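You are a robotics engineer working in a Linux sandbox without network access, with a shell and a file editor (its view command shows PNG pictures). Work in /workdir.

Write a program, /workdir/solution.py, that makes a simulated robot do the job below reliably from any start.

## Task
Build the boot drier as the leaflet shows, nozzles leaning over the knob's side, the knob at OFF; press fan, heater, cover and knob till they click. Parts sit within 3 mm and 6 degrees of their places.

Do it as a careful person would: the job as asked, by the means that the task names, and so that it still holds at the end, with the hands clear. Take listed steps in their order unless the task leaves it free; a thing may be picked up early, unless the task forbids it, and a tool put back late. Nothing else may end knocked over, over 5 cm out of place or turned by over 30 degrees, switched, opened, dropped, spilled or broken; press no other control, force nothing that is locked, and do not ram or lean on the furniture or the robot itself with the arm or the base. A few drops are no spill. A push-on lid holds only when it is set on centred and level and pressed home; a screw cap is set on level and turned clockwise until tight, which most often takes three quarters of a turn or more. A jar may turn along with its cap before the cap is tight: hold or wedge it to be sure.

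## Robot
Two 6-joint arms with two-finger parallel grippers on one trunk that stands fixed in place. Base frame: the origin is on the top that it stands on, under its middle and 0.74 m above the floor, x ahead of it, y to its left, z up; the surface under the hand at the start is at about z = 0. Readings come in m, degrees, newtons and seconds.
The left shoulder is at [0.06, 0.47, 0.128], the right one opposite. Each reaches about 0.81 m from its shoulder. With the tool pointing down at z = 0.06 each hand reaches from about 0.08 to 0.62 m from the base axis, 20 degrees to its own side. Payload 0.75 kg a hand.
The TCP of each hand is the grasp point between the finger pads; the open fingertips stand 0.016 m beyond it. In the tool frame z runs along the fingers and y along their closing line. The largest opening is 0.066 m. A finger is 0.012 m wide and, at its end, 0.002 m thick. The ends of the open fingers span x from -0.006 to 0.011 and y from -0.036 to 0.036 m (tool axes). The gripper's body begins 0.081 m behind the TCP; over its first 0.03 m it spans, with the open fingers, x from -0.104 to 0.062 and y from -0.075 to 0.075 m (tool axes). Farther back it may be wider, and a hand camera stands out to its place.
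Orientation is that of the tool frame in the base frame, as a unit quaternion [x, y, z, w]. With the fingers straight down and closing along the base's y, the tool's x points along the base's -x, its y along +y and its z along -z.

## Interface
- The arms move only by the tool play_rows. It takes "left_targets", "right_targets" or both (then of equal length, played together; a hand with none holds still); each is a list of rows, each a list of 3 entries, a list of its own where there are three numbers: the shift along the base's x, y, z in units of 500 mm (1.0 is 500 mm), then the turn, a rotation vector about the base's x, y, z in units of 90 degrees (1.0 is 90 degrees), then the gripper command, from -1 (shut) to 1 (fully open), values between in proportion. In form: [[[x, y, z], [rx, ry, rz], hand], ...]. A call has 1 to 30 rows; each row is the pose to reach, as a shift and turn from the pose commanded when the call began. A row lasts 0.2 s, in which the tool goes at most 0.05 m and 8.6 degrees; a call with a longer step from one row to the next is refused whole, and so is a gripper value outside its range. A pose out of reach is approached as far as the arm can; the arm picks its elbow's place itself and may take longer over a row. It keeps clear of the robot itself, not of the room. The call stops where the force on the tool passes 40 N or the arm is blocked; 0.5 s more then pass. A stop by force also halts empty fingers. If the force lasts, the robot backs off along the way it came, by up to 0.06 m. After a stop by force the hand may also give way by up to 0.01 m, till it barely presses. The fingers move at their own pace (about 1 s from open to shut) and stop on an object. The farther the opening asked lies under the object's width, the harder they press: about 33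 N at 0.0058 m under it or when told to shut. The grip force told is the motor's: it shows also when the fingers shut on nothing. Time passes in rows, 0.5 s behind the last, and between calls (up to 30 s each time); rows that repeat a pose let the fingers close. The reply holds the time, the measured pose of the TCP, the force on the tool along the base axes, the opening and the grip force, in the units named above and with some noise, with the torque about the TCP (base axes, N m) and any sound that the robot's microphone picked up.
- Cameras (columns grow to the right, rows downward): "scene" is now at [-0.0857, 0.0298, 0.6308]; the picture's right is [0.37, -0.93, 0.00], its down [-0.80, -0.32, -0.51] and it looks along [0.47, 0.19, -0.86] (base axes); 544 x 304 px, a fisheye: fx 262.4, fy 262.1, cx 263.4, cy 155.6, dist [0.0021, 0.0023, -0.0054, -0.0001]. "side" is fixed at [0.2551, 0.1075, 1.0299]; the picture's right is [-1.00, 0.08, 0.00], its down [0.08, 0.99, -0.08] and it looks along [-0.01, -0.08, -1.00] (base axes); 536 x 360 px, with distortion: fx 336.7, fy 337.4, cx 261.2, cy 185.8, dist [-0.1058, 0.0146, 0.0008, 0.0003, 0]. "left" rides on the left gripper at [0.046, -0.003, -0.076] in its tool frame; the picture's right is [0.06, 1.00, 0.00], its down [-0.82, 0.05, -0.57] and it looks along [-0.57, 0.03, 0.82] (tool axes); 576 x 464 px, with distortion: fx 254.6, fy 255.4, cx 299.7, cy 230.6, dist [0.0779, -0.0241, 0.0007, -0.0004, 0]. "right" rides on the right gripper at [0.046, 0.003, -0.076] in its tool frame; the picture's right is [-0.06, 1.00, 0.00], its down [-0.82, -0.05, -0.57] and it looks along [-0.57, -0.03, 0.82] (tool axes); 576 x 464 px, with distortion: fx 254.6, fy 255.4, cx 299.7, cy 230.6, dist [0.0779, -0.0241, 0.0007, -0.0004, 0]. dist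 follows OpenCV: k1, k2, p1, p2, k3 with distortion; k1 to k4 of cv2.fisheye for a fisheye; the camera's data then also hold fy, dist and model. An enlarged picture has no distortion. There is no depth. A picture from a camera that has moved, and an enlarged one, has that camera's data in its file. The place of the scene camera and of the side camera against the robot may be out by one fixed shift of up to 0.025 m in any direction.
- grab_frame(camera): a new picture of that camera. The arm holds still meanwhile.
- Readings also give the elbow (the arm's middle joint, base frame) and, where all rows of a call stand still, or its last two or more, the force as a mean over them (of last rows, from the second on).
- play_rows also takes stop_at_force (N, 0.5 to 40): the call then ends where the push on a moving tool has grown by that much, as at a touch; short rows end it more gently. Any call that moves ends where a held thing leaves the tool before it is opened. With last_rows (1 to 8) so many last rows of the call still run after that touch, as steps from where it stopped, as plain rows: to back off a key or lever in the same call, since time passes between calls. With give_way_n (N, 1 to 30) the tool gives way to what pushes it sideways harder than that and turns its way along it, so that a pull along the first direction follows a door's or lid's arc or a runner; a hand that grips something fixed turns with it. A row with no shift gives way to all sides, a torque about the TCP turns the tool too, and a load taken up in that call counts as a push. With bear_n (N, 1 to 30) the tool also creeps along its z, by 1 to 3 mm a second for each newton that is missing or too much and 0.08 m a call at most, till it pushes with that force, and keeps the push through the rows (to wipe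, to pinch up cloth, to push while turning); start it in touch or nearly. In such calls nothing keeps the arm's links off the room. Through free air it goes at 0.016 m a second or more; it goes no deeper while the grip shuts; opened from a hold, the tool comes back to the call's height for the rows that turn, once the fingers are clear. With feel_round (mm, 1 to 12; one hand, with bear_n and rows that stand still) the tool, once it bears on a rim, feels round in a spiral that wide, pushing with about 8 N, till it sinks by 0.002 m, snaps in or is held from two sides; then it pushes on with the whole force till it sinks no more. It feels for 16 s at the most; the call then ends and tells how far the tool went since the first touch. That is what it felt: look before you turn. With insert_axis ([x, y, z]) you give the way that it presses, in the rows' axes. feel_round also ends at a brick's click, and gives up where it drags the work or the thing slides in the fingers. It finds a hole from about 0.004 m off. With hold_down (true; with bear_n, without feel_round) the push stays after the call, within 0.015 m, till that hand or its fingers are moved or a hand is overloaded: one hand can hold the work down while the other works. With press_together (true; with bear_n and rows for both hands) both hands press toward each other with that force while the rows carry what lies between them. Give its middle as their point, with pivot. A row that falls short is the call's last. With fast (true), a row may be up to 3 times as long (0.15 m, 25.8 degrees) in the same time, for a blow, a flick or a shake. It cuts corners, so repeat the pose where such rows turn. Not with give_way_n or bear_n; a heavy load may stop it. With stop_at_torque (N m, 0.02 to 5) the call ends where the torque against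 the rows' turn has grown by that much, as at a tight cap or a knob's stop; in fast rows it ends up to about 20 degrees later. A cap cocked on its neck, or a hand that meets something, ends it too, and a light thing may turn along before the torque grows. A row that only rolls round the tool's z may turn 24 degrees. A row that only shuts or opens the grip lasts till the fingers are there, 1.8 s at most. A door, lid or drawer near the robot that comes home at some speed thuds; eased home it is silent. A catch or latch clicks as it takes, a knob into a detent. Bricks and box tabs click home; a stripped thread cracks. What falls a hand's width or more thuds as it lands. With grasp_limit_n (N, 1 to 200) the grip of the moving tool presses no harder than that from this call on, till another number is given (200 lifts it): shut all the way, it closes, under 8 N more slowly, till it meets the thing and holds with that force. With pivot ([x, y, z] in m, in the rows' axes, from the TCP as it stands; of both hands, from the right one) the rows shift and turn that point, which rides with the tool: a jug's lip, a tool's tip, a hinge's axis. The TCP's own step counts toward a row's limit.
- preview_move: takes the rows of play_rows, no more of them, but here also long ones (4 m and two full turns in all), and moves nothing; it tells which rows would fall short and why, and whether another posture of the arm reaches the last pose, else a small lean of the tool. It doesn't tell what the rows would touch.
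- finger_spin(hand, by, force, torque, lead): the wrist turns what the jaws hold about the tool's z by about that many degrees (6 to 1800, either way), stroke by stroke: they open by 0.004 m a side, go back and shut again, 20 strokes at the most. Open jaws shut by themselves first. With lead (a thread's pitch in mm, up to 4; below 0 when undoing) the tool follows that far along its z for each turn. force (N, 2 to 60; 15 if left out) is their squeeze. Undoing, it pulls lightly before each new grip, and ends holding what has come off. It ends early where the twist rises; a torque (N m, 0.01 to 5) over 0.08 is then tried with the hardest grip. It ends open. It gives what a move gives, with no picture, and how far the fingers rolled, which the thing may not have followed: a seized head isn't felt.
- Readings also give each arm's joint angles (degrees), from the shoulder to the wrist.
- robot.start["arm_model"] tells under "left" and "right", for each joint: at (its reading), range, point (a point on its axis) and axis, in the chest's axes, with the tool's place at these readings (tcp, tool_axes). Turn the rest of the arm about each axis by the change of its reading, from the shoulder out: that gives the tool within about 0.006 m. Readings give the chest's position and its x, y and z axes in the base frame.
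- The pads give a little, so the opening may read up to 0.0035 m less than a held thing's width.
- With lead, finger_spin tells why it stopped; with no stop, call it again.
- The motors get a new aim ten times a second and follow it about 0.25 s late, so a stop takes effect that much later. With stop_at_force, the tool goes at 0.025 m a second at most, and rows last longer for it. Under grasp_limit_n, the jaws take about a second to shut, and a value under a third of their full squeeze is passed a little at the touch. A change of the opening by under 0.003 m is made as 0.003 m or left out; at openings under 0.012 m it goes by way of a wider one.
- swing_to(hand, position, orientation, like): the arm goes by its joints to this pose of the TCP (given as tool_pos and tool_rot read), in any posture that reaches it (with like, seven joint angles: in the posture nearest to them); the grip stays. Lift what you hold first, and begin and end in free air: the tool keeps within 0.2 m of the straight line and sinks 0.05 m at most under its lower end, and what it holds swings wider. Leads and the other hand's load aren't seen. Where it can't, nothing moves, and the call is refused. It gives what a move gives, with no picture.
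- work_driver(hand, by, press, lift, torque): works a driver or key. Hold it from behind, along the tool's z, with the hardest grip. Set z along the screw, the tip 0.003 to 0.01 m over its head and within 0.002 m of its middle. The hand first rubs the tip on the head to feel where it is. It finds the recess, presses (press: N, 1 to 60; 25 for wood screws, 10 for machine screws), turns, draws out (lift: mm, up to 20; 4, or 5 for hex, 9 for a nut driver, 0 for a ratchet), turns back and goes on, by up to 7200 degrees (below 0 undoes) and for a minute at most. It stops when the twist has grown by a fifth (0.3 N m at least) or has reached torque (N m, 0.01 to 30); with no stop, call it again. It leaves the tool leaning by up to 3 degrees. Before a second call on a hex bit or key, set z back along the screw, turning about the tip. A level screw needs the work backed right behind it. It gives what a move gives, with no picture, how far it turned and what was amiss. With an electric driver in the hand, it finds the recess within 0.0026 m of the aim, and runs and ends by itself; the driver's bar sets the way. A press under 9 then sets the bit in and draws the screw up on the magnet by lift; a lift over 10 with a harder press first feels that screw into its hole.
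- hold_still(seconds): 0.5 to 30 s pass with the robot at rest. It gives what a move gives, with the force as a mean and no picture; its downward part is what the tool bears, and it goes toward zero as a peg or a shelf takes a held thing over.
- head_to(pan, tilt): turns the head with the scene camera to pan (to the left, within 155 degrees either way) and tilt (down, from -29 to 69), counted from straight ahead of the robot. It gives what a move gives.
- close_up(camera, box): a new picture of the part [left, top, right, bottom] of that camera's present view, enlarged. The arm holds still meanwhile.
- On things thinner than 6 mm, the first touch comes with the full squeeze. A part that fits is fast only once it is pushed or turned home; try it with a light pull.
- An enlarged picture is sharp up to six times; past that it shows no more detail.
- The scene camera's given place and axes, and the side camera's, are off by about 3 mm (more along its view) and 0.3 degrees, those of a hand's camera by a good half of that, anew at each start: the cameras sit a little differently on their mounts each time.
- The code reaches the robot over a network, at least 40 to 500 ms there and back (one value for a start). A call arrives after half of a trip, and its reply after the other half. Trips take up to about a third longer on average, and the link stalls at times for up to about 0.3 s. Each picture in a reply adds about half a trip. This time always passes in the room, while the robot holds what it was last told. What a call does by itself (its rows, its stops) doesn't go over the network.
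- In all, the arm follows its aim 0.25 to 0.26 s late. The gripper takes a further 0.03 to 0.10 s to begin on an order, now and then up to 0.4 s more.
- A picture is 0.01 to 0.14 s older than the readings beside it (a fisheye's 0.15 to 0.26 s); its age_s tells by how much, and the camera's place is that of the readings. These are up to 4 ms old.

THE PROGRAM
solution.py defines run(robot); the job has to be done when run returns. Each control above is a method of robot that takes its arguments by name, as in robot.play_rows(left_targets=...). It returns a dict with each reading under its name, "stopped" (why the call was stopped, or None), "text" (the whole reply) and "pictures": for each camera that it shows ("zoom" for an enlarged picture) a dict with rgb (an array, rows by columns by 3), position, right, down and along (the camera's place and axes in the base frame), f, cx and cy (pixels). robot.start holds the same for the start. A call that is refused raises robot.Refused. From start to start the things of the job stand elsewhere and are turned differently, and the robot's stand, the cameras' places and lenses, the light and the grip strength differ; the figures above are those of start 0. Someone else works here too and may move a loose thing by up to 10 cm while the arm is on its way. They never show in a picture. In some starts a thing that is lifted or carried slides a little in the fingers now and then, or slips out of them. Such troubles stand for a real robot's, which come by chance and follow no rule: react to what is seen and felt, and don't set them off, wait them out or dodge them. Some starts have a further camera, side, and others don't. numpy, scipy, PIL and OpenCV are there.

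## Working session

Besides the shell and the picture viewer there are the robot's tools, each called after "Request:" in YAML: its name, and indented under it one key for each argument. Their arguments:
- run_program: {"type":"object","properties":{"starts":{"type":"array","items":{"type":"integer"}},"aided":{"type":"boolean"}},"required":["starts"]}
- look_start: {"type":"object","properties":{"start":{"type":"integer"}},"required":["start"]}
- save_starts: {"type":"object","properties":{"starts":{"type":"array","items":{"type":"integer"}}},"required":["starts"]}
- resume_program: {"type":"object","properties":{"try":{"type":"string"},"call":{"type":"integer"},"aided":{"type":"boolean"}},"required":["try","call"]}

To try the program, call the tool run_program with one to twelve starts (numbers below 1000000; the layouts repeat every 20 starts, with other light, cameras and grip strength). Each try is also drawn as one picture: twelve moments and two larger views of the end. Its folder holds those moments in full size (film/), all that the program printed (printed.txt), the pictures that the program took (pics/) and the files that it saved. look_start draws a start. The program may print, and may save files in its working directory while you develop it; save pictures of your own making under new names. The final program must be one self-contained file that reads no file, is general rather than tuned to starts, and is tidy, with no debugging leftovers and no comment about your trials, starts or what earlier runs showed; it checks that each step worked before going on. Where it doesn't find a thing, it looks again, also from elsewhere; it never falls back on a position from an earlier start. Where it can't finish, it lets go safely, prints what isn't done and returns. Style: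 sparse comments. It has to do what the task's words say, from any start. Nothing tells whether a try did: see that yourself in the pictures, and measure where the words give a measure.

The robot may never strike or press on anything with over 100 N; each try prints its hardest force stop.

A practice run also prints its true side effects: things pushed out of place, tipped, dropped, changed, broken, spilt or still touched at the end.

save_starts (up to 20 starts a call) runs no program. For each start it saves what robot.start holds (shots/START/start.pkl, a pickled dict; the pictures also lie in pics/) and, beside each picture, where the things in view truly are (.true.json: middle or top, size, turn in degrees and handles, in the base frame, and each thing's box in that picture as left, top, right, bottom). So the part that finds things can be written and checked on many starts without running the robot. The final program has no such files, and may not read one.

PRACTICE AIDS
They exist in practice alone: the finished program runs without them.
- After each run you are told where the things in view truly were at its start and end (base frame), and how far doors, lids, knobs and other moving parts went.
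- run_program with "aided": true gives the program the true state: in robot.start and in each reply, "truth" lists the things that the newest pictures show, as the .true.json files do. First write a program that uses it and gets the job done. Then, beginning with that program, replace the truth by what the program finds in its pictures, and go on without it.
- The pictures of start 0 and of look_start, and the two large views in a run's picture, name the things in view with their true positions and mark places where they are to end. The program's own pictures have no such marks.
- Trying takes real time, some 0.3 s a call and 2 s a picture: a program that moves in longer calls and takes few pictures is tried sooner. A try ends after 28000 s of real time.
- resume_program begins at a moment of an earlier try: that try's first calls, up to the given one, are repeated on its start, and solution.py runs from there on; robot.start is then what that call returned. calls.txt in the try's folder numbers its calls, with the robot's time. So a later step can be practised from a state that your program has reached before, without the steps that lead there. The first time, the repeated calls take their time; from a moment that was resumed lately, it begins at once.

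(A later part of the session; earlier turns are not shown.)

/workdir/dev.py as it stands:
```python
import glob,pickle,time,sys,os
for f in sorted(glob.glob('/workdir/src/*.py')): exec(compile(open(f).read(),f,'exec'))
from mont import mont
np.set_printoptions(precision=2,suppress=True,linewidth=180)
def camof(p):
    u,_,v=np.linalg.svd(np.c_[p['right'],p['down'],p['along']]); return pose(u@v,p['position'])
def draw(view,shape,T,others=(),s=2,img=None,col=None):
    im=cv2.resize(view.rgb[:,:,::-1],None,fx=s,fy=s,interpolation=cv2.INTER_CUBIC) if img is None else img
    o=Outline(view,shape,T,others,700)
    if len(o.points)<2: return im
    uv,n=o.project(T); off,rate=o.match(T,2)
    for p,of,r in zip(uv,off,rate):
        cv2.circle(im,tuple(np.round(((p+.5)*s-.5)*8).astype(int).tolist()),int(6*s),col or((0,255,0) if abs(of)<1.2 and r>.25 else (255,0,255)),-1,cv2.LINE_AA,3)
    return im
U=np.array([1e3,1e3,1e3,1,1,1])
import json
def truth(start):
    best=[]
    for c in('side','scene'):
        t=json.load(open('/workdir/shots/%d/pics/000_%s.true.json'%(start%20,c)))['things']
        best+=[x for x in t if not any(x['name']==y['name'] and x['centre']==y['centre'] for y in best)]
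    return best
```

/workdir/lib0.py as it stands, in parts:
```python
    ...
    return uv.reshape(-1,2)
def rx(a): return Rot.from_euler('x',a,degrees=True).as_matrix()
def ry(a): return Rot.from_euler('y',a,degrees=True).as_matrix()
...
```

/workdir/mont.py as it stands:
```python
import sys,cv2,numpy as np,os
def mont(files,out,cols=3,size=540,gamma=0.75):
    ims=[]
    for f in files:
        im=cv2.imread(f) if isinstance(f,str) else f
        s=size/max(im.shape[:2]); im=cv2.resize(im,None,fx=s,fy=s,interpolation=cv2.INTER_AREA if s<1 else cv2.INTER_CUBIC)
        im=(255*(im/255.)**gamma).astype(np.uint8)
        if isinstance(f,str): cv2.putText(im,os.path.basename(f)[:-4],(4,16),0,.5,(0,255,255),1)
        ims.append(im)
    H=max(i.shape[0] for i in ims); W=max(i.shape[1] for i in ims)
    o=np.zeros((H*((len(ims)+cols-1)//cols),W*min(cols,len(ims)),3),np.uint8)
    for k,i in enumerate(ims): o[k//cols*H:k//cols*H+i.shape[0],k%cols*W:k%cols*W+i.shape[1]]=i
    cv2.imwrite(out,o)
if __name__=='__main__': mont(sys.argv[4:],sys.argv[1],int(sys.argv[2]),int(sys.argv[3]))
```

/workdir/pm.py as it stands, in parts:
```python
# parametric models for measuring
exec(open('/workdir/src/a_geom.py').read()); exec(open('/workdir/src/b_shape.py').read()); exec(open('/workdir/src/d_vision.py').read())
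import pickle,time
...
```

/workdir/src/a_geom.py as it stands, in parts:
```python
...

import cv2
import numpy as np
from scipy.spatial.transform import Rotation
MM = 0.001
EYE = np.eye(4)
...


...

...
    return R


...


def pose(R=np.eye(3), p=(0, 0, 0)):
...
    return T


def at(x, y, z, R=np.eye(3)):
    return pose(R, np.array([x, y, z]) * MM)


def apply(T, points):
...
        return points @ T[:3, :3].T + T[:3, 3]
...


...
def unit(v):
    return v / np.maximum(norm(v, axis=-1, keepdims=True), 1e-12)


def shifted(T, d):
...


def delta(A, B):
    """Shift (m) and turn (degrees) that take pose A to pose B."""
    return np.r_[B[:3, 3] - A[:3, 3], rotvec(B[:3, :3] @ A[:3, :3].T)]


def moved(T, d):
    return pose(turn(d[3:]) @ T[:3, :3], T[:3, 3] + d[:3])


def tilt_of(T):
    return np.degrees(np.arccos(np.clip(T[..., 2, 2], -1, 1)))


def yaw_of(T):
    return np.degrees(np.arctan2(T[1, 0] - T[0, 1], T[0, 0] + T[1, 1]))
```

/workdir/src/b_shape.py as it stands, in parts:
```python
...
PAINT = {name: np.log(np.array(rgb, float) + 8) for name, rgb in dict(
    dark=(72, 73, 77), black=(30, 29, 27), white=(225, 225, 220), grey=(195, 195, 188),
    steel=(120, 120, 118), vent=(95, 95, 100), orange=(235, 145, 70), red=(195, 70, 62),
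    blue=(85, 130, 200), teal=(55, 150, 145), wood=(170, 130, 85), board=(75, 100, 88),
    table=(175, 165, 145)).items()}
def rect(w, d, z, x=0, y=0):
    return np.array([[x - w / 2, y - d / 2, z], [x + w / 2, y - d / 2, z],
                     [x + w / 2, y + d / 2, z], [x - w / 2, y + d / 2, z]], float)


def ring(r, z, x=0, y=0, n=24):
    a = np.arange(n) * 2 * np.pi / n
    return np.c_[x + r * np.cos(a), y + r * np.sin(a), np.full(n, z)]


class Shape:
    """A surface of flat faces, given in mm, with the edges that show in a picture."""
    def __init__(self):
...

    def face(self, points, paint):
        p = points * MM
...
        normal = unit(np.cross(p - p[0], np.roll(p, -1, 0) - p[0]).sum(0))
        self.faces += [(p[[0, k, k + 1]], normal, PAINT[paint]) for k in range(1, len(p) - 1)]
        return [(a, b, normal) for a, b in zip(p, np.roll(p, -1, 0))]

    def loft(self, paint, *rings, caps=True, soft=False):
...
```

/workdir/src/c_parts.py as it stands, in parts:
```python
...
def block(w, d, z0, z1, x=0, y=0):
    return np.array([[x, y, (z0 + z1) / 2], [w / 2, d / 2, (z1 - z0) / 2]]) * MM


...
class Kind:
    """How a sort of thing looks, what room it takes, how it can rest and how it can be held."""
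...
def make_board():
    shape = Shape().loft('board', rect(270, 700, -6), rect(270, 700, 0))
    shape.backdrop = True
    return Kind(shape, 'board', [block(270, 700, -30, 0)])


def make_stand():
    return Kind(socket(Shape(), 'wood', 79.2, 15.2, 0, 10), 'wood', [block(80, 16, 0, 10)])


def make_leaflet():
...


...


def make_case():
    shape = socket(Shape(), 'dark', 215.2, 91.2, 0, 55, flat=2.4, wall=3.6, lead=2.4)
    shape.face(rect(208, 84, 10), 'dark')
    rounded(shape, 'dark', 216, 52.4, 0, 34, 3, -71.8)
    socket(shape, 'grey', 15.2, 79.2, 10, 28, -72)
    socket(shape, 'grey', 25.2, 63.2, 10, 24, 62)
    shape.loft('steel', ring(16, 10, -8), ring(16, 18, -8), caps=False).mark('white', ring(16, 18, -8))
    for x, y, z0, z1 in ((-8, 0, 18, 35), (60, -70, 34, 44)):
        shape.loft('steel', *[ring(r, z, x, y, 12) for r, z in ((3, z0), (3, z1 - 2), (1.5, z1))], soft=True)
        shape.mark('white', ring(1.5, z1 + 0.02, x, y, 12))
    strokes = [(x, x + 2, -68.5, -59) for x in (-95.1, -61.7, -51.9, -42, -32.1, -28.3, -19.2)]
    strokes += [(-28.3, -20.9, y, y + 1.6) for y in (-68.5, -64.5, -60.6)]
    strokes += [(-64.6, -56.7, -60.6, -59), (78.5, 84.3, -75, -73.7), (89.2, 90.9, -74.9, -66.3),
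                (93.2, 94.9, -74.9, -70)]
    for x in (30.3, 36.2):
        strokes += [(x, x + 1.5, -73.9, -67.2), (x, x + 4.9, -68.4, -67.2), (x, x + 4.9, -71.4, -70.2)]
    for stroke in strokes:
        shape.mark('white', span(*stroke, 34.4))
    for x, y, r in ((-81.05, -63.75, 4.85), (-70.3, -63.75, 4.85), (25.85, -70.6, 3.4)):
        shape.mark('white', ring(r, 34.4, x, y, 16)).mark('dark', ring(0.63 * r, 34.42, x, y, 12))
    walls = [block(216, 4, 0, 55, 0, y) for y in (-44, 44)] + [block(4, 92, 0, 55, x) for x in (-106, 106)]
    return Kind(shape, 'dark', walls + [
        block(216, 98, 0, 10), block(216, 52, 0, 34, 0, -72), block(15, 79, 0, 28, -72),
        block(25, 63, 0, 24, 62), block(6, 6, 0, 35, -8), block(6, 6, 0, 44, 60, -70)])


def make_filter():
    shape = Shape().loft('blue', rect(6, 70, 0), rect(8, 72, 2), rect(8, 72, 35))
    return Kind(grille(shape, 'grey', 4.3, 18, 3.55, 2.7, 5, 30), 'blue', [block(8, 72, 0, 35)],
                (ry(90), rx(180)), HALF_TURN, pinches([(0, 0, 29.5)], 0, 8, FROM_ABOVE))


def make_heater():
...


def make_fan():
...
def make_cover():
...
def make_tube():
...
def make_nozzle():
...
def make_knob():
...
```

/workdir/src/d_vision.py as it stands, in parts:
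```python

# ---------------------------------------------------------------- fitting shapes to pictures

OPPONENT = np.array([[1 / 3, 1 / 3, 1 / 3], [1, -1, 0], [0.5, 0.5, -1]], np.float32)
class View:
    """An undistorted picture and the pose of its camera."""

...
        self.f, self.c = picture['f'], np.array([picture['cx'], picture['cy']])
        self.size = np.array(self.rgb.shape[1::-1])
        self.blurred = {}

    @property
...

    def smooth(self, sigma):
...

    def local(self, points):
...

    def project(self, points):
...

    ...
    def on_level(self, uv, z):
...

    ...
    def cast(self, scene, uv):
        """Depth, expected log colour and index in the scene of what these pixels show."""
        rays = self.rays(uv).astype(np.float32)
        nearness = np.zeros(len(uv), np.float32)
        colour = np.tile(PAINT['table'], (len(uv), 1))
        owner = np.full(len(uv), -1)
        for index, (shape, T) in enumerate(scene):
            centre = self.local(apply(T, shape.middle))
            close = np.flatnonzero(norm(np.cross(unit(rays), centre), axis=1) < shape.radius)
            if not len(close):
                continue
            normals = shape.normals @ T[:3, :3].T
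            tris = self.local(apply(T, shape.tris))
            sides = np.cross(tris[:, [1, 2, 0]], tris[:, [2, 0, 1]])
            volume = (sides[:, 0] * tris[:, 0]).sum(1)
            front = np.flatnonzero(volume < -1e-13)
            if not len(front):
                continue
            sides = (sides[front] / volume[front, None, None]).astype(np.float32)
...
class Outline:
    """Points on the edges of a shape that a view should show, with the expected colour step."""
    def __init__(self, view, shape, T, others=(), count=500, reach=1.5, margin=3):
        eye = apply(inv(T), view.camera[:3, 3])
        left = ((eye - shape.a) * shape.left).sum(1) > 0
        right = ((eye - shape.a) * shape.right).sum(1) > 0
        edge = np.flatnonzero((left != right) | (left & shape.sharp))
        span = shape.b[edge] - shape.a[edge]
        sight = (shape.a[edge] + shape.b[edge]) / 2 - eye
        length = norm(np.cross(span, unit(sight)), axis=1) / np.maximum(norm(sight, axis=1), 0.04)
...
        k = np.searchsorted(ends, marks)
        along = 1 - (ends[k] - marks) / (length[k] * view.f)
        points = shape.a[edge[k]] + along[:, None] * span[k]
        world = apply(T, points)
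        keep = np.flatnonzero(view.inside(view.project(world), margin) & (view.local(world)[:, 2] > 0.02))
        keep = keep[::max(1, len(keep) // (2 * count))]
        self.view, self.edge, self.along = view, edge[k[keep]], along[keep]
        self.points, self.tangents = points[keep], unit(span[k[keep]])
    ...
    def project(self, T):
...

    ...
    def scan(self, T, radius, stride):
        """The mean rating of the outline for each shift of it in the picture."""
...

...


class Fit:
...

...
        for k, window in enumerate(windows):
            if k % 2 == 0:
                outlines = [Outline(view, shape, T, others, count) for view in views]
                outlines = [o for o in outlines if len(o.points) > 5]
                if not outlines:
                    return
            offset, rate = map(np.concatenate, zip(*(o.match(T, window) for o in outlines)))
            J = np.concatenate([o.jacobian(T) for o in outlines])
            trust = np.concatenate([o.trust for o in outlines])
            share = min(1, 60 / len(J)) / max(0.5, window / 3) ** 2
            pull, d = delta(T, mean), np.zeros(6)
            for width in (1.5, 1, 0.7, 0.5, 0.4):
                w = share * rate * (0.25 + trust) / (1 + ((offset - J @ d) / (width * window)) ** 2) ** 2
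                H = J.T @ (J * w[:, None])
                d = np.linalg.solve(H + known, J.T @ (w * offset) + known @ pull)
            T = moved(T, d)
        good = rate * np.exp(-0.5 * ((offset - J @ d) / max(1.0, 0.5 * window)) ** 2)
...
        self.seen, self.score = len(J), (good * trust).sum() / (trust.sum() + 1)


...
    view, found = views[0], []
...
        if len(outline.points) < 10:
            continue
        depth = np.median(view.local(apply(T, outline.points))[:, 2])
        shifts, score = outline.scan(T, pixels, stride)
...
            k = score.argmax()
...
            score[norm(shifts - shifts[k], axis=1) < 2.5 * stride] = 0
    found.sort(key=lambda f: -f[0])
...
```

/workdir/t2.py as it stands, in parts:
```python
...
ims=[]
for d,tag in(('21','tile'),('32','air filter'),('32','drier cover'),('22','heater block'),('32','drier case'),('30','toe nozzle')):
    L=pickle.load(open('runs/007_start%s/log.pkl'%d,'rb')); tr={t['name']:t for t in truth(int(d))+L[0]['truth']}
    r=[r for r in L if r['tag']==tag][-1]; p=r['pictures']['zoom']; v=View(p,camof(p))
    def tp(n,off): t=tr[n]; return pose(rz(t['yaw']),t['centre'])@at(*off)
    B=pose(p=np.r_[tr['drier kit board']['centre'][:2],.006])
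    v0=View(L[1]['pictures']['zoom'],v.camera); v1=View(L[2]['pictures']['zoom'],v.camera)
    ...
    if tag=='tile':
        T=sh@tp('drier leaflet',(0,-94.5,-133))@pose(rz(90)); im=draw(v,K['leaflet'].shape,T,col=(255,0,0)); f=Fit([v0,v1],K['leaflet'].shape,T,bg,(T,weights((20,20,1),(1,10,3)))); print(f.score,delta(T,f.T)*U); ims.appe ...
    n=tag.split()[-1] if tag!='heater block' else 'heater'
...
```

View /workdir/v/a.png

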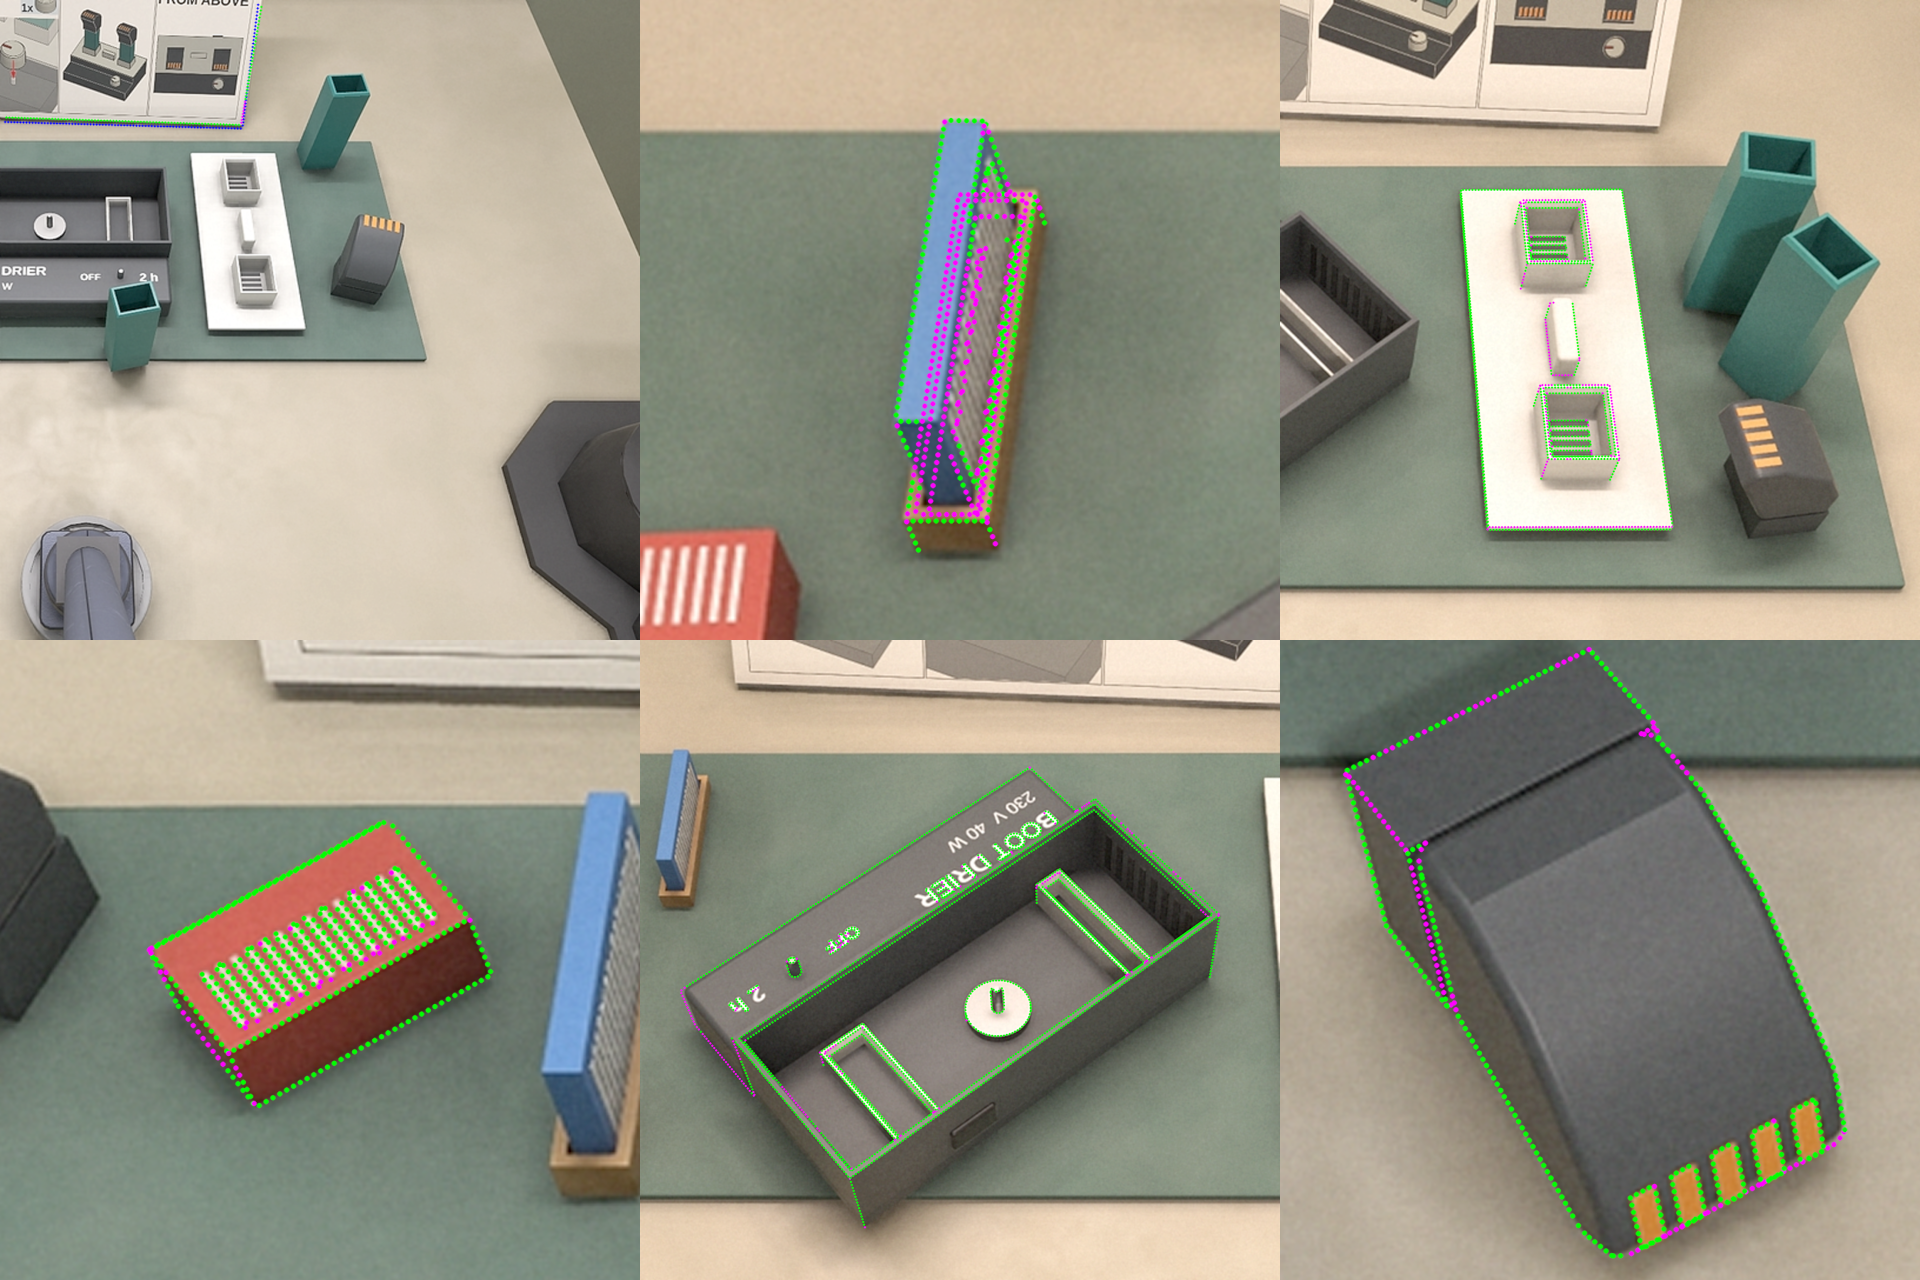

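```bash
cd /workdir && ls src && python3 - <<'E'
s=open('src/a_geom.py').read()
a=s.index('def rx(a)'); b=s.index('def at(')
s=s[:a]+'''def spin(axis, degrees):
    a, i, j = np.radians(degrees), (axis + 1) % 3, (axis + 2) % 3
    R = np.zeros(np.shape(a) + (3, 3))
    R[..., axis, axis] = 1
    R[..., i, i] = R[..., j, j] = np.cos(a)
    R[..., j, i], R[..., i, j] = np.sin(a), -np.sin(a)
    return R


rx, ry, rz = (partial(spin, axis) for axis in range(3))


def pose(R=np.eye(3), p=(0, 0, 0)):
    T = np.zeros(np.broadcast_shapes(R.shape[:-2], np.shape(p)[:-1]) + (4, 4))
    T[..., :3, :3], T[..., :3, 3], T[..., 3, 3] = R, p, 1
    return T


'''+s[b:]
s=s.replace('''def inv(T):
    return pose(T[:3, :3].T, -T[:3, :3].T @ T[:3, 3])


def apply(T, points):
    return points @ T[:3, :3].T + T[:3, 3]
''','''def apply(T, points):
    if T.ndim == 2:
        return points @ T[:3, :3].T + T[:3, 3]
    return points @ T[:, :3, :3].transpose(0, 2, 1) + T[:, None, :3, 3]
''')
s=s.replace("norm = np.linalg.norm\n","UP = np.array([0, 0, 1.0])\ninv, norm = np.linalg.inv, np.linalg.norm\n").replace("import cv2\n","from functools import partial\n\nimport cv2\n")
s=s.replace("return pose(T[:3, :3], T[:3, 3] + d)","return pose(T[..., :3, :3], T[..., :3, 3] + d)").replace("np.clip(T[2, 2], -1, 1)","np.clip(T[..., 2, 2], -1, 1)")
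open('src/a_geom.py','w').write(s)

s=open('src/b_shape.py').read()
s=s.replace("self.faces, self.edges, self.backdrop = [], [], False","self.faces, self.edges, self.colours, self.backdrop = [], [], set(), False")
s=s.replace("        p = points * MM\n","        p = points * MM\n        self.colours.add(paint)\n")
open('src/b_shape.py','w').write(s)

s=open('src/c_parts.py').read()
a=s.index('def make_leaflet'); b=s.index('def make_case')
s=s[:a]+'''def make_leaflet():
    shape = Shape().loft('white', rect(4, 420, 0), rect(4, 420, 265, 124))
    return Kind(shape, 'white', [block(200, 420, z, z + 45, 98 + z * 0.47) for z in range(0, 265, 45)])


def make_column(foot, radius, height):
    shape = Shape().loft('dark', ring(foot, 0, n=8), ring(foot, 20, n=8))
    shape.loft('dark', ring(radius, 20, n=8), ring(radius, height, n=8))
    return Kind(shape, 'dark', [block(1.8 * foot, 1.8 * foot, 0, 20), block(1.8 * radius, 1.8 * radius, 0, height)])


'''+s[b:]
open('src/c_parts.py','w').write(s)

s=open('src/d_vision.py').read()
s=s.replace('''    def __init__(self, picture, camera):
        self.rgb = picture['rgb']
''','''    def __init__(self, picture, frame):
        self.rgb, self.frame = picture['rgb'], frame
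''').replace("        self.camera = camera\n        self.blurred = {}\n","""        self.blurred = {}

    @property
    def camera(self):
        return self.frame.T
""")
a=s.index('def weights(')
s=s[:a]+'''def spread(shift, turn_by):
    """The covariance of a pose known to so many mm and degrees (numbers or triples)."""
    return np.diag(np.r_[np.ones(3) * shift * MM, np.ones(3) * turn_by] ** 2)


class Fit:
    """A shape's pose refined from a guess, held by a prior (pose and covariance)."""

    def __init__(self, views, shape, T, others, prior, windows, count=400):
        mean, known = prior[0], inv(prior[1])
        self.T, self.score, self.seen, self.prior = T, 0.0, 0, prior
        for k, window in enumerate(windows):
            if k % 2 == 0:
                outlines = [Outline(view, shape, T, others, count) for view in views]
                outlines = [o for o in outlines if len(o.points) > 5]
                if not outlines:
                    return
            offset, rate = map(np.concatenate, zip(*(o.match(T, window) for o in outlines)))
            J = np.concatenate([o.jacobian(T) for o in outlines])
            trust = np.concatenate([o.trust for o in outlines])
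            share = min(1, 60 / len(J)) / max(0.5, window / 3) ** 2
            pull, d = delta(T, mean), np.zeros(6)
            for width in (1.5, 1, 0.7, 0.5, 0.4):
                w = share * rate * (0.25 + trust) / (1 + ((offset - J @ d) / (width * window)) ** 2) ** 2
                H = J.T @ (J * w[:, None])
                d = np.linalg.solve(H + known, J.T @ (w * offset) + known @ pull)
            T = moved(T, d)
        good = rate * np.exp(-0.5 * ((offset - J @ d) / max(1.0, 0.5 * window)) ** 2)
        self.T, self.covariance = T, inv(H + known)
        self.seen, self.score = len(J), (good * trust).sum() / (trust.sum() + 1)


def search(views, shape, priors, others, radius, steps=14, keep=3):
    """Slides each prior's pose over the first view by up to radius (m) and refines the best places."""
    view, found = views[0], []
    for prior in priors:
        T = prior[0]
        pixels = radius * view.f / max(view.local(apply(T, shape.middle))[2], 0.08)
        stride = max(2.0, pixels / steps)
        outline = Outline(view, shape, T, others, 110 if len(priors) == 1 else 60, min(stride, 3))
        if len(outline.points) < 10:
            continue
        depth = np.median(view.local(apply(T, outline.points))[:, 2])
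        shifts, score = outline.scan(T, pixels, stride)
        for _ in range(keep if len(priors) == 1 else 1):
            k = score.argmax()
            found.append((score[k], shifted(T, view.camera[:3, :2] @ shifts[k] * depth / view.f), prior, stride))
            score[norm(shifts - shifts[k], axis=1) < 2.5 * stride] = 0
    found.sort(key=lambda f: -f[0])
    fits = [Fit(views, shape, T, others, prior, (2 * stride, 1.4 * stride, stride, 3, 2), 150)
            for _, T, prior, stride in found[:keep]]
    return max(fits, key=lambda f: f.score) if fits else Fit(views, shape, priors[0][0], others, priors[0], ())
'''
s=s.replace("        self.T, self.score, self.seen, self.prior = T, 0.0, 0, prior\n","        self.T, self.score, self.seen, self.prior = T, 0.0, 0, prior\n")
s=s.replace("    return max(fits, key=lambda f: f.score) if fits else Fit(views, shape, priors[0][0], others, priors[0], ())\n","    return max(fits, key=lambda f: f.score, default=None)\n")
s=s.replace("        if not len(close):\n                continue","        if not len(close):\n                continue")
s=s.replace("        ends = np.cumsum(length * view.f)\n        marks = np.arange(0.5, ends[-1], max(2.5, ends[-1] / (8 * count)))","        ends, total = np.cumsum(length * view.f), length.sum() * view.f\n        marks = np.arange(0.5, total - 0.5, max(2.5, total / (8 * count)))")
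open('src/d_vision.py','w').write(s)
E
cat > src/e_belief.py <<'E'


# ---------------------------------------------------------------- what is believed about poses

class Belief:
    """A Kalman filter over the error terms of all frames."""

    def __init__(self):
        self.frames, self.P = [], np.zeros((0, 0))

    def add(self, frame):
        self.frames.append(frame)
        self.P = np.pad(self.P, (0, 6))
        return slice(len(self.P) - 6, len(self.P))

    def between(self, a, b, point):
        H = a.jacobian(point) - b.jacobian(point)
        return H, H @ self.P @ H.T

    def absorb(self, H, before, change, after):
        gain = self.P @ H.T @ inv(before)
        self.P = self.P - gain @ (before - after) @ gain.T
        self.P = (self.P + self.P.T) / 2
        for frame in self.frames:
            frame.correct(gain[frame.slots] @ change)
        self.refresh()

    def refresh(self):
        for frame in self.frames:
            frame.cached = None


class Frame:
    """A pose within a parent frame, uncertain by a shift and a turn in the parent's axes."""

    def __init__(self, belief, local=EYE, parent=None, covariance=0):
        self.belief, self.slots = belief, belief.add(self)
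        self.reset(local, parent, covariance)

    @property
    def base(self):
        return self.parent.T if self.parent else EYE

    @property
    def T(self):
        if self.cached is None:
            self.cached = self.base @ self.local
        return self.cached

    def reset(self, local, parent, covariance):
        self.local, self.parent = local, parent
        self.belief.P[self.slots] = self.belief.P[:, self.slots] = 0
        self.loosen(covariance)
        self.belief.refresh()

    def loosen(self, covariance):
        self.belief.P[self.slots, self.slots] += covariance

    def correct(self, d):
        self.local = moved(self.local, d)

    def jacobian(self, point):
        J = self.parent.jacobian(point) if self.parent else np.zeros((6, len(self.belief.P)))
        R, own = self.base[:3, :3], J[:, self.slots]
        own[:3, :3] = own[3:, 3:] = R
        own[:3, 3:] = np.radians(np.cross(R.T, point - self.T[:3, 3]).T)
        return J

    def attach(self, parent):
        """Moves to another parent without changing the pose or what is known about it."""
        T, F = self.T, np.eye(len(self.belief.P))
        J = self.jacobian(T[:3, 3]) - (parent.jacobian(T[:3, 3]) if parent else 0)
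        self.parent = parent
        self.local = inv(self.base) @ T
        F[self.slots] = np.kron(np.eye(2), self.base[:3, :3].T) @ J
        self.belief.P = F @ self.belief.P @ F.T


class Thing(Frame):
    def __init__(self, belief, name, kind, local=None, parent=None, covariance=0):
        super().__init__(belief, EYE if local is None else local, parent, covariance)
        self.name, self.kind, self.known = name, kind, local is not None

    @property
    def middle(self):
        return apply(self.T, self.kind.shape.middle)
E
cat > src/f_world.py <<'E'


# ---------------------------------------------------------------- finding things

BOARD_TOP = 6 * MM
MODEL_ERROR = spread(0.15, 0.1)
SEEN, FOUND = 0.3, 0.42


class Trouble(Exception):
    pass


def camera_pose(picture):
    u, _, v = np.linalg.svd(np.c_[picture['right'], picture['down'], picture['along']])
    return pose(u @ v, picture['position'])


class World:
    """The things on the table, and the head camera that finds them."""

    def __init__(self, robot):
        self.robot, self.belief, self.arms = robot, Belief(), []
        self.eye = Frame(self.belief, covariance=spread(12, 0.3))
        thing = partial(Thing, self.belief)
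        self.board, self.leaflet = thing('board', make_board()), thing('leaflet', make_leaflet())
        self.stand = thing('stand', make_stand(), at(70, 165, 0), self.board, spread((1, 1, 0.1), 0.3))
        self.case, self.cover = thing('case', make_case()), thing('cover', make_cover())
        self.filter, self.heater = thing('filter', make_filter()), thing('heater', make_heater())
        self.fan, self.knob = thing('fan', make_fan()), thing('knob', make_knob())
        tube, nozzle, base = make_tube(), make_nozzle(), make_column(115, 70, 120)
        self.tubes = [thing('tube', tube) for _ in range(2)]
        self.nozzles = [thing('nozzle', nozzle) for _ in range(2)]
        self.parts = [self.cover, *self.tubes, self.filter, self.heater, self.fan, *self.nozzles, self.knob]
        self.columns = [thing('post', make_column(55, 42, 450), EYE),
                        thing('base', base, at(60, 470, 0)), thing('base', base, at(60, -470, 0))]
        self.things = [self.board, self.leaflet, self.stand, self.case, *self.parts, *self.columns]
        self.lens, self.balance = None, 0

    def aim_head(self, pan=0, tilt=62):
        self.robot.head_to(pan=pan, tilt=tilt)
        self.robot.hold_still(seconds=0.5)
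        error = delta(camera_pose(self.lens), self.eye.T) if self.lens else np.zeros(6)
        self.eye.loosen(spread(1, 0.2) if self.lens else 0)
        self.lens = self.robot.grab_frame(camera='scene')['pictures']['scene']
        self.eye.local = moved(camera_pose(self.lens), error)
        self.belief.refresh()

    def zoom(self, point, radius):
        """An enlarged head-camera picture of what lies within the radius of a point."""
        lens, p = self.lens, apply(inv(self.eye.T), np.array(point, float))
        centre = lens['f'] * np.arctan2(norm(p[:2]), p[2]) * unit(p[:2]) + [lens['cx'], lens['cy']]
        size = np.array(lens['rgb'].shape[1::-1])
        half = np.clip(lens['f'] * radius / norm(p), 45, size[1] / 2)
        centre = np.clip(centre, half, size - half)
        box = np.r_[centre - half, centre + half].astype(int).tolist()
        return View(self.robot.close_up(camera='scene', box=box)['pictures']['zoom'], self.eye)

    def overview(self):
        return [self.zoom((0.27, y, 0), 0.26) for y in (0.225, -0.205)]

    def around(self, thing):
        """Everything else that may show beside or in front of a thing."""
        scene = [(t.kind.shape, t.T) for t in self.things if t.known and t is not thing]
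        return scene + [piece for arm in self.arms for piece in arm.pieces()]

    def expect(self, thing, view):
        H, S = self.belief.between(thing, view.frame, thing.T[:3, 3])
        return H, S + MODEL_ERROR

    def observe(self, views, thing, start=None, enough=SEEN):
        """Fits a thing near where it is expected and learns from that. None if it is out of sight."""
        shape, T, others = thing.kind.shape, thing.T, self.around(thing)
        outlines = [Outline(view, shape, T, others, 60) for view in views]
        outlines = sorted((o for o in outlines if o.trust.sum() > 8), key=lambda o: -o.trust.sum())
        if not outlines:
            return None
        views = [o.view for o in outlines]
        H, S = self.expect(thing, views[0])
        J = outlines[0].jacobian(T)
        blur = 1.0 if start is not None else np.sqrt(((J @ S) * J).sum(1).mean())
        if blur > 4:
            depth = np.median(views[0].local(apply(T, outlines[0].points))[:, 2])
            fit = search(views, shape, [(T, S)], others, min(4 * blur * depth / views[0].f, 0.06))
            if fit is None:
                return False
            start, blur = fit.T, 1.0
        windows = np.geomspace(max(3, 2.5 * blur), 1.5, 5)
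        fit = Fit(views, shape, T if start is None else start, others, (T, S), windows)
        if fit.score < enough:
            return False
        self.belief.absorb(H, S, delta(T, fit.T), fit.covariance)
        return True

    def resting(self, kind, T):
        """The pose lowered onto board or table, and how sure that is; across the board's edge it tips."""
        corners = apply(T, kind.shape.corners)
        low = corners[corners[:, 2] < corners[:, 2].min() + 4 * MM]
        inset = (np.array([0.135, 0.35]) - np.abs(apply(inv(self.board.T), low)[:, :2])).min(1)
        level, doubt, tip = BOARD_TOP * (inset.min() > 0), 0.5, 0.7
        if inset.min() < 4 * MM and inset.max() > -4 * MM:
            level, doubt, tip = BOARD_TOP / 2, 3, np.degrees(BOARD_TOP / kind.shape.radius)
        return shifted(T, UP * (level - corners[:, 2].min())), spread((40, 40, doubt), (tip, tip, 30))

    def upright(self, T, kind):
        """The rest of a kind that is nearest to a pose, at the same place and heading."""
        rest = max(kind.rests, key=lambda r: r[2, :3] @ T[2, :3])
        level = pose(rz(yaw_of(T @ inv(rest)))) @ rest
        return shifted(level, apply(T, kind.shape.middle) - apply(level, kind.shape.middle))

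    def painted(self, view, paint):
        """The pixels of a view that look most like this paint."""
        names = ('board', 'table', 'dark', 'white', 'orange', 'red', 'blue', 'teal')
        colours = (np.log(view.smooth(1.0) + 8) - self.balance) @ OPPONENT.T
        d = (colours[:, :, None] - np.array([PAINT[n] for n in names]) @ OPPONENT.T).astype(np.float32)
        d[..., 0] *= np.where(d[..., 0] < 0, 0.25, 0.5)
        return (d * d).sum(-1).argmin(-1) == names.index(paint)

    def places(self, view, z):
        return view.on_level(np.stack(np.meshgrid(*map(np.arange, view.size)), -1), z)

    def seeds(self, views, thing, masked=True):
        """Where the views show most of a thing's paint that no known thing accounts for."""
        kind, found = thing.kind, []
        for view in views:
            places = self.places(view, BOARD_TOP + kind.shape.middle[2])
            mask = self.painted(view, kind.paint) & (np.abs(places[..., :2] - [0.3, 0]) < [0.32, 0.5]).all(-1)
            mask = mask.astype(np.float32)
            for other in self.things:
                hides = other is self.leaflet or other in self.columns or other.kind is kind
                if other.known and (hides or masked and kind.paint in other.kind.shape.colours):
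                    hull = cv2.convexHull(view.project(apply(other.T, other.kind.shape.corners)).astype(np.int32))
                    cv2.fillConvexPoly(mask, hull, 0)
                    cv2.polylines(mask, [hull], True, 0, 5)
            sigma = min(0.45 * kind.shape.radius, 0.04) * view.f / 0.75
            mass = cv2.GaussianBlur(mask, (0, 0), sigma, borderType=cv2.BORDER_CONSTANT)
            rows, columns = np.nonzero((mass == cv2.dilate(mass, np.ones((15, 15)))) & (mass > 0.03))
            found += zip(mass[rows, columns], places[rows, columns])
        chosen = []
        for _, place in sorted(found, key=lambda f: -f[0]):
            if all(norm(place - other) > 0.03 for other in chosen):
                chosen.append(place)
        return chosen[:4]

    def match(self, view, thing, place):
        """The best fit of a thing that rests, in any way, about the line of sight to a place."""
        kind, priors = thing.kind, []
        pixel, others = view.project(place), self.around(thing)
        near = [(s, T) for s, T in others if norm(apply(T, s.middle) - place) < s.radius + kind.shape.radius]
        for rest in kind.rests:
            corners = apply(rest, kind.shape.corners)
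            centre = view.on_level(pixel, BOARD_TOP + apply(rest, kind.shape.middle)[2])
            step = np.clip(0.45 / norm(corners[:, :2], axis=1).max(), 7, 20)
            priors += [self.resting(kind, pose(rz(a), centre) @ rest) for a in np.arange(0, 360, step)]
        fit = search([view], kind.shape, priors, near, 0.014 + 0.35 * kind.shape.radius, 11, 8)
        if fit is None:
            return None
        prior = self.resting(kind, self.upright(fit.T, kind))
        return Fit([view], kind.shape, fit.T, others, prior, (5, 4, 3, 2, 1.5))

    def find(self, views, thing):
        thing.known, best = False, None
        for place in self.seeds(views, thing):
            view = self.zoom(place, 1.3 * thing.kind.shape.radius)
            fit = self.match(view, thing, place)
            if fit and (best is None or fit.score > best[0].score):
                best = fit, view
            if best and best[0].score > FOUND + 0.08:
                break
        if best is None or best[0].score < FOUND:
            return False
        fit, view = best
        thing.reset(fit.prior[0], None, fit.prior[1])
        thing.known = bool(self.observe([view], thing, fit.T))
        return thing.known

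    def find_board(self, views):
        places = np.concatenate([self.places(view, BOARD_TOP)[::3, ::3].reshape(-1, 3) for view in views])
        rgb = np.concatenate([view.smooth(1.0)[::3, ::3].reshape(-1, 3) for view in views])
        logs, inside = np.log(rgb + 8), (np.abs(places[:, :2] - [0.3, 0]) < [0.27, 0.45]).all(1)
        table = np.median(logs[inside], axis=0)
        tint = logs - table
        green = inside & (tint[:, 1] - tint[:, 0] > 0.2) & (tint[:, 2] - tint[:, 0] < 0.6) & (tint[:, 1] > -1.1)
        if green.sum() < 500:
            return False
        self.balance = np.median(logs[green], axis=0) - PAINT['board']
        PAINT['table'] = np.median(logs[inside & (places[:, 0] < 0.14)], axis=0) - self.balance
        centre = np.percentile(places[green], (2, 98), axis=0).mean(0)
        return self.settle(views, self.board, [pose(rz(a), centre) for a in range(-9, 10, 3)],
                           spread((30, 30, 0.1), (0.05, 0.05, 5)), 0.04)

    def find_leaflet(self, views):
        feet = [self.board.T @ at(190, y, -6) for y in range(-150, 151, 75)]
        guesses = [T @ pose(rz(a)) for T in feet for a in (-6, -3, 0, 3, 6)]
        return self.settle(views, self.leaflet, guesses, spread((40, 40, 0.5), (0.3, 1, 5)), 0.06)

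    def settle(self, views, thing, guesses, covariance, radius):
        """Finds a big flat thing from a few guesses."""
        thing.reset(guesses[0], None, covariance)
        S, others = self.expect(thing, views[0])[1], self.around(thing)
        fits = [search(order, thing.kind.shape, [(T, S) for T in guesses], others, radius)
                for order in (views, views[::-1])]
        fit = max(filter(None, fits), key=lambda f: f.score, default=None)
        if fit:
            thing.reset(fit.prior[0], None, covariance)
        thing.known = bool(fit and self.observe(views, thing, fit.T))
        return thing.known
E
cat > t3.py <<'E'
exec(open('dev.py').read())
class Fake:
    def __init__(s,L): s.L=L; s.n=0
    def head_to(s,**k): pass
    def hold_still(s,**k): pass
    def grab_frame(s,camera): return s.L[0]
    def close_up(s,camera,box):
        s.n+=1; lens=s.L[0]['pictures']['scene']; c=(np.array(box[:2])+box[2:])/2; half=(box[2]-box[0])/2
        def cen(r):
            p=r['pictures']['zoom']; d=(np.array([271.5,271.5])-[p['cx'],p['cy']])/p['f']
            return lens['f']*np.arctan(norm(d))*unit(d)+[lens['cx'],lens['cy']]
        return min([r for r in s.L[1:] if (r['tag']=='tile')==(half>80)],key=lambda r:norm(cen(r)-c))
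NAME=dict(case='drier case',cover='drier cover',filter='air filter',heater='heater block',fan='fan wheel',knob='timer knob',tube='air tube',nozzle='toe nozzle',leaflet='drier leaflet',board='drier kit board')
F0=Fit.__init__; last=[None]
def F1(s,*a,**k): F0(s,*a,**k); last[0]=s
Fit.__init__=F1
for d in sys.argv[1:]:
    L=pickle.load(open(glob.glob('runs/007_start'+d)[0]+'/log.pkl','rb')); r=Fake(L); w=World(r); t0=time.time()
    w.aim_head(); vs=w.overview(); out=[]
    ok=w.find_board(vs); sb=last[0].score; ok2=w.find_leaflet(vs); sl=last[0].score
    tr=truth(int(d)); tb=[t for t in tr if 'board' in t['name']][0]; off=(w.board.T[:3,3]-tb['centre'])*[1,1,0]
    tl=[t for t in tr if 'leaf' in t['name']][0]
    print(d,'board',ok,round(sb,2),'leaflet',ok2,round(sl,2),(w.leaflet.T[:2,3]-off[:2]-tl['centre'][:2])*1000,round(yaw_of(w.leaflet.T)-90-tl['yaw'],1))
    for t in [w.case]+w.parts:
        t1=time.time(); ok=w.find(vs,t)
        m=apply(t.T,t.kind.shape.middle)-off
        x=min([x for x in L[0]['truth'] if x['name']==NAME[t.name]],key=lambda x:norm(m-x['centre']))
        per=dict(fan=30,knob=360,nozzle=360,case=360).get(t.name,180)
        out.append('%s%s %.2f e%.0f t%.0f/%d y%.0f'%(t.name[:4],'' if ok else ' MISSING',last[0].score,norm(m-x['centre'])*1000,tilt_of(t.T),x['tilt'],(np.degrees(np.arctan2(t.T[1,0],t.T[0,0]))-x['yaw']+per/2)%per-per/2 if x['tilt']<45 else 0))
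    print('  ',' | '.join(out),'pics',r.n,'%.0fs'%(time.time()-t0))
E
(python3 t3.py 20 21 22 27 29 > v/o1 2>&1 &  python3 t3.py 30 31 32 33 34 > v/o2 2>&1; wait); cat v/o1 v/o2
```

```text
a_geom.py
b_shape.py
c_parts.py
d_vision.py
20 board True 0.66 leaflet True 0.76 [-130.8   -68.15] 4.1
   case 0.59 e2 t0/0 y-1 | cove 0.70 e1 t0/0 y0 | tube 0.48 e1 t1/0 y-0 | tube 0.59 e1 t0/0 y0 | filt 0.53 e2 t180/0 y0 | heat 0.50 e1 t90/90 y0 | fan 0.44 e1 t0/0 y0 | nozz 0.62 e3 t1/0 y0 | nozz 0.62 e2 t0/0 y1 | knob 0.67 e1 t178/0 y168 pics 15 18s
21 board True 0.73 leaflet True 0.76 [-120.51    7.34] 1.9
   case 0.60 e1 t0/0 y-0 | cove 0.69 e1 t0/0 y-0 | tube 0.60 e1 t0/0 y-0 | tube MISSING 0.60 e218 t0/0 y78 | filt 0.50 e2 t179/0 y-0 | heat 0.65 e1 t90/90 y0 | fan 0.51 e1 t0/0 y0 | nozz 0.66 e1 t0/0 y0 | nozz 0.63 e1 t0/0 y-0 | knob 0.61 e5 t14/15 y-0 pics 11 15s
22 board True 0.65 leaflet True 0.76 [-117.72    4.91] 2.2
   case 0.58 e2 t0/0 y-0 | cove 0.67 e1 t0/0 y0 | tube 0.55 e1 t0/0 y0 | tube 0.54 e1 t0/0 y-1 | filt 0.49 e1 t0/0 y0 | heat 0.70 e1 t90/90 y0 | fan 0.46 e1 t0/0 y-0 | nozz 0.64 e2 t0/0 y-0 | nozz 0.47 e169 t71/16 y-82 | knob 0.68 e2 t1/0 y0 pics 17 22s
27 board True 0.65 leaflet True 0.54 [-88.47  -1.7 ] 0.3
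   case 0.59 e2 t1/1 y-0 | cove 0.70 e0 t0/0 y-0 | tube 0.61 e0 t0/0 y0 | tube MISSING 0.34 e199 t0/90 y0 | filt 0.50 e2 t180/0 y-0 | heat 0.55 e1 t0/0 y0 | fan 0.49 e1 t0/0 y-0 | nozz 0.60 e2 t0/0 y-0 | nozz 0.65 e0 t0/0 y0 | knob 0.72 e8 t177/0 y-137 pics 14 16s
29 board True 0.57 leaflet True 0.72 [-112.16    0.86] -0.4
   case 0.57 e1 t0/0 y-0 | cove 0.65 e1 t0/0 y-0 | tube 0.51 e1 t0/0 y-0 | tube 0.50 e1 t0/0 y-0 | filt 0.44 e2 t0/0 y-0 | heat MISSING 0.44 e215 t0/88 y0 | fan 0.43 e2 t0/0 y-1 | nozz 0.58 e4 t0/0 y-0 | nozz MISSING 0.25 e331 t0/15 y-9 | knob 0.70 e2 t179/0 y93 pics 17 20s
30 board True 0.69 leaflet True 0.53 [-88.1   -1.35] 0.3
   case 0.61 e1 t0/0 y-0 | cove 0.67 e1 t0/0 y-0 | tube 0.76 e1 t90/90 y0 | tube 0.61 e2 t1/0 y-1 | filt 0.48 e3 t180/0 y-0 | heat MISSING 0.39 e494 t0/0 y-90 | fan 0.46 e1 t0/0 y0 | nozz 0.58 e2 t0/0 y-0 | nozz 0.45 e393 t91/70 y0 | knob 0.69 e6 t2/0 y1 pics 16 22s
31 board True 0.6 leaflet True 0.55 [-88.76   2.42] 0.1
   case MISSING 0.19 e221 t0/4 y59 | cove 0.70 e1 t0/0 y-0 | tube 0.47 e2 t0/0 y-0 | tube 0.55 e1 t0/0 y0 | filt 0.52 e2 t179/0 y-0 | heat 0.49 e1 t90/90 y0 | fan MISSING 0.06 e321 t0/12 y8 | nozz 0.57 e3 t0/0 y-1 | nozz 0.64 e2 t0/0 y0 | knob 0.68 e2 t1/0 y1 pics 19 22s
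32 board True 0.63 leaflet True 0.79 [-129.47   10.63] 3.0
   case 0.65 e2 t0/0 y-0 | cove 0.66 e1 t0/0 y-0 | tube 0.47 e1 t0/0 y-0 | tube 0.52 e1 t0/0 y-0 | filt 0.50 e3 t180/0 y-0 | heat 0.71 e1 t90/90 y0 | fan 0.43 e2 t0/0 y0 | nozz 0.54 e0 t0/0 y-0 | nozz 0.58 e3 t0/0 y0 | knob 0.58 e7 t160/20 y120 pics 13 15s
33 board True 0.55 leaflet True 0.71 [-109.01   -4.73] -1.1
   case 0.57 e1 t0/0 y-0 | cove 0.66 e1 t0/0 y-0 | tube 0.57 e1 t0/0 y-0 | tube 0.53 e1 t0/0 y0 | filt MISSING 0.22 e388 t0/0 y-90 | heat 0.70 e1 t90/90 y0 | fan MISSING 0.05 e222 t0/0 y5 | nozz 0.61 e1 t1/0 y0 | nozz 0.61 e2 t1/0 y0 | knob 0.59 e7 t162/19 y-16 pics 15 17s
34 board True 0.63 leaflet True 0.76 [-127.05   11.28] 2.0
   case 0.54 e2 t0/0 y0 | cove 0.70 e1 t0/0 y0 | tube 0.60 e1 t0/0 y0 | tube MISSING 0.60 e113 t0/90 y0 | filt 0.49 e2 t179/0 y-0 | heat 0.62 e3 t89/90 y0 | fan 0.44 e1 t0/0 y-0 | nozz 0.59 e1 t0/0 y-0 | nozz 0.58 e1 t0/0 y-0 | knob 0.71 e1 t178/0 y80 pics 15 17s
```

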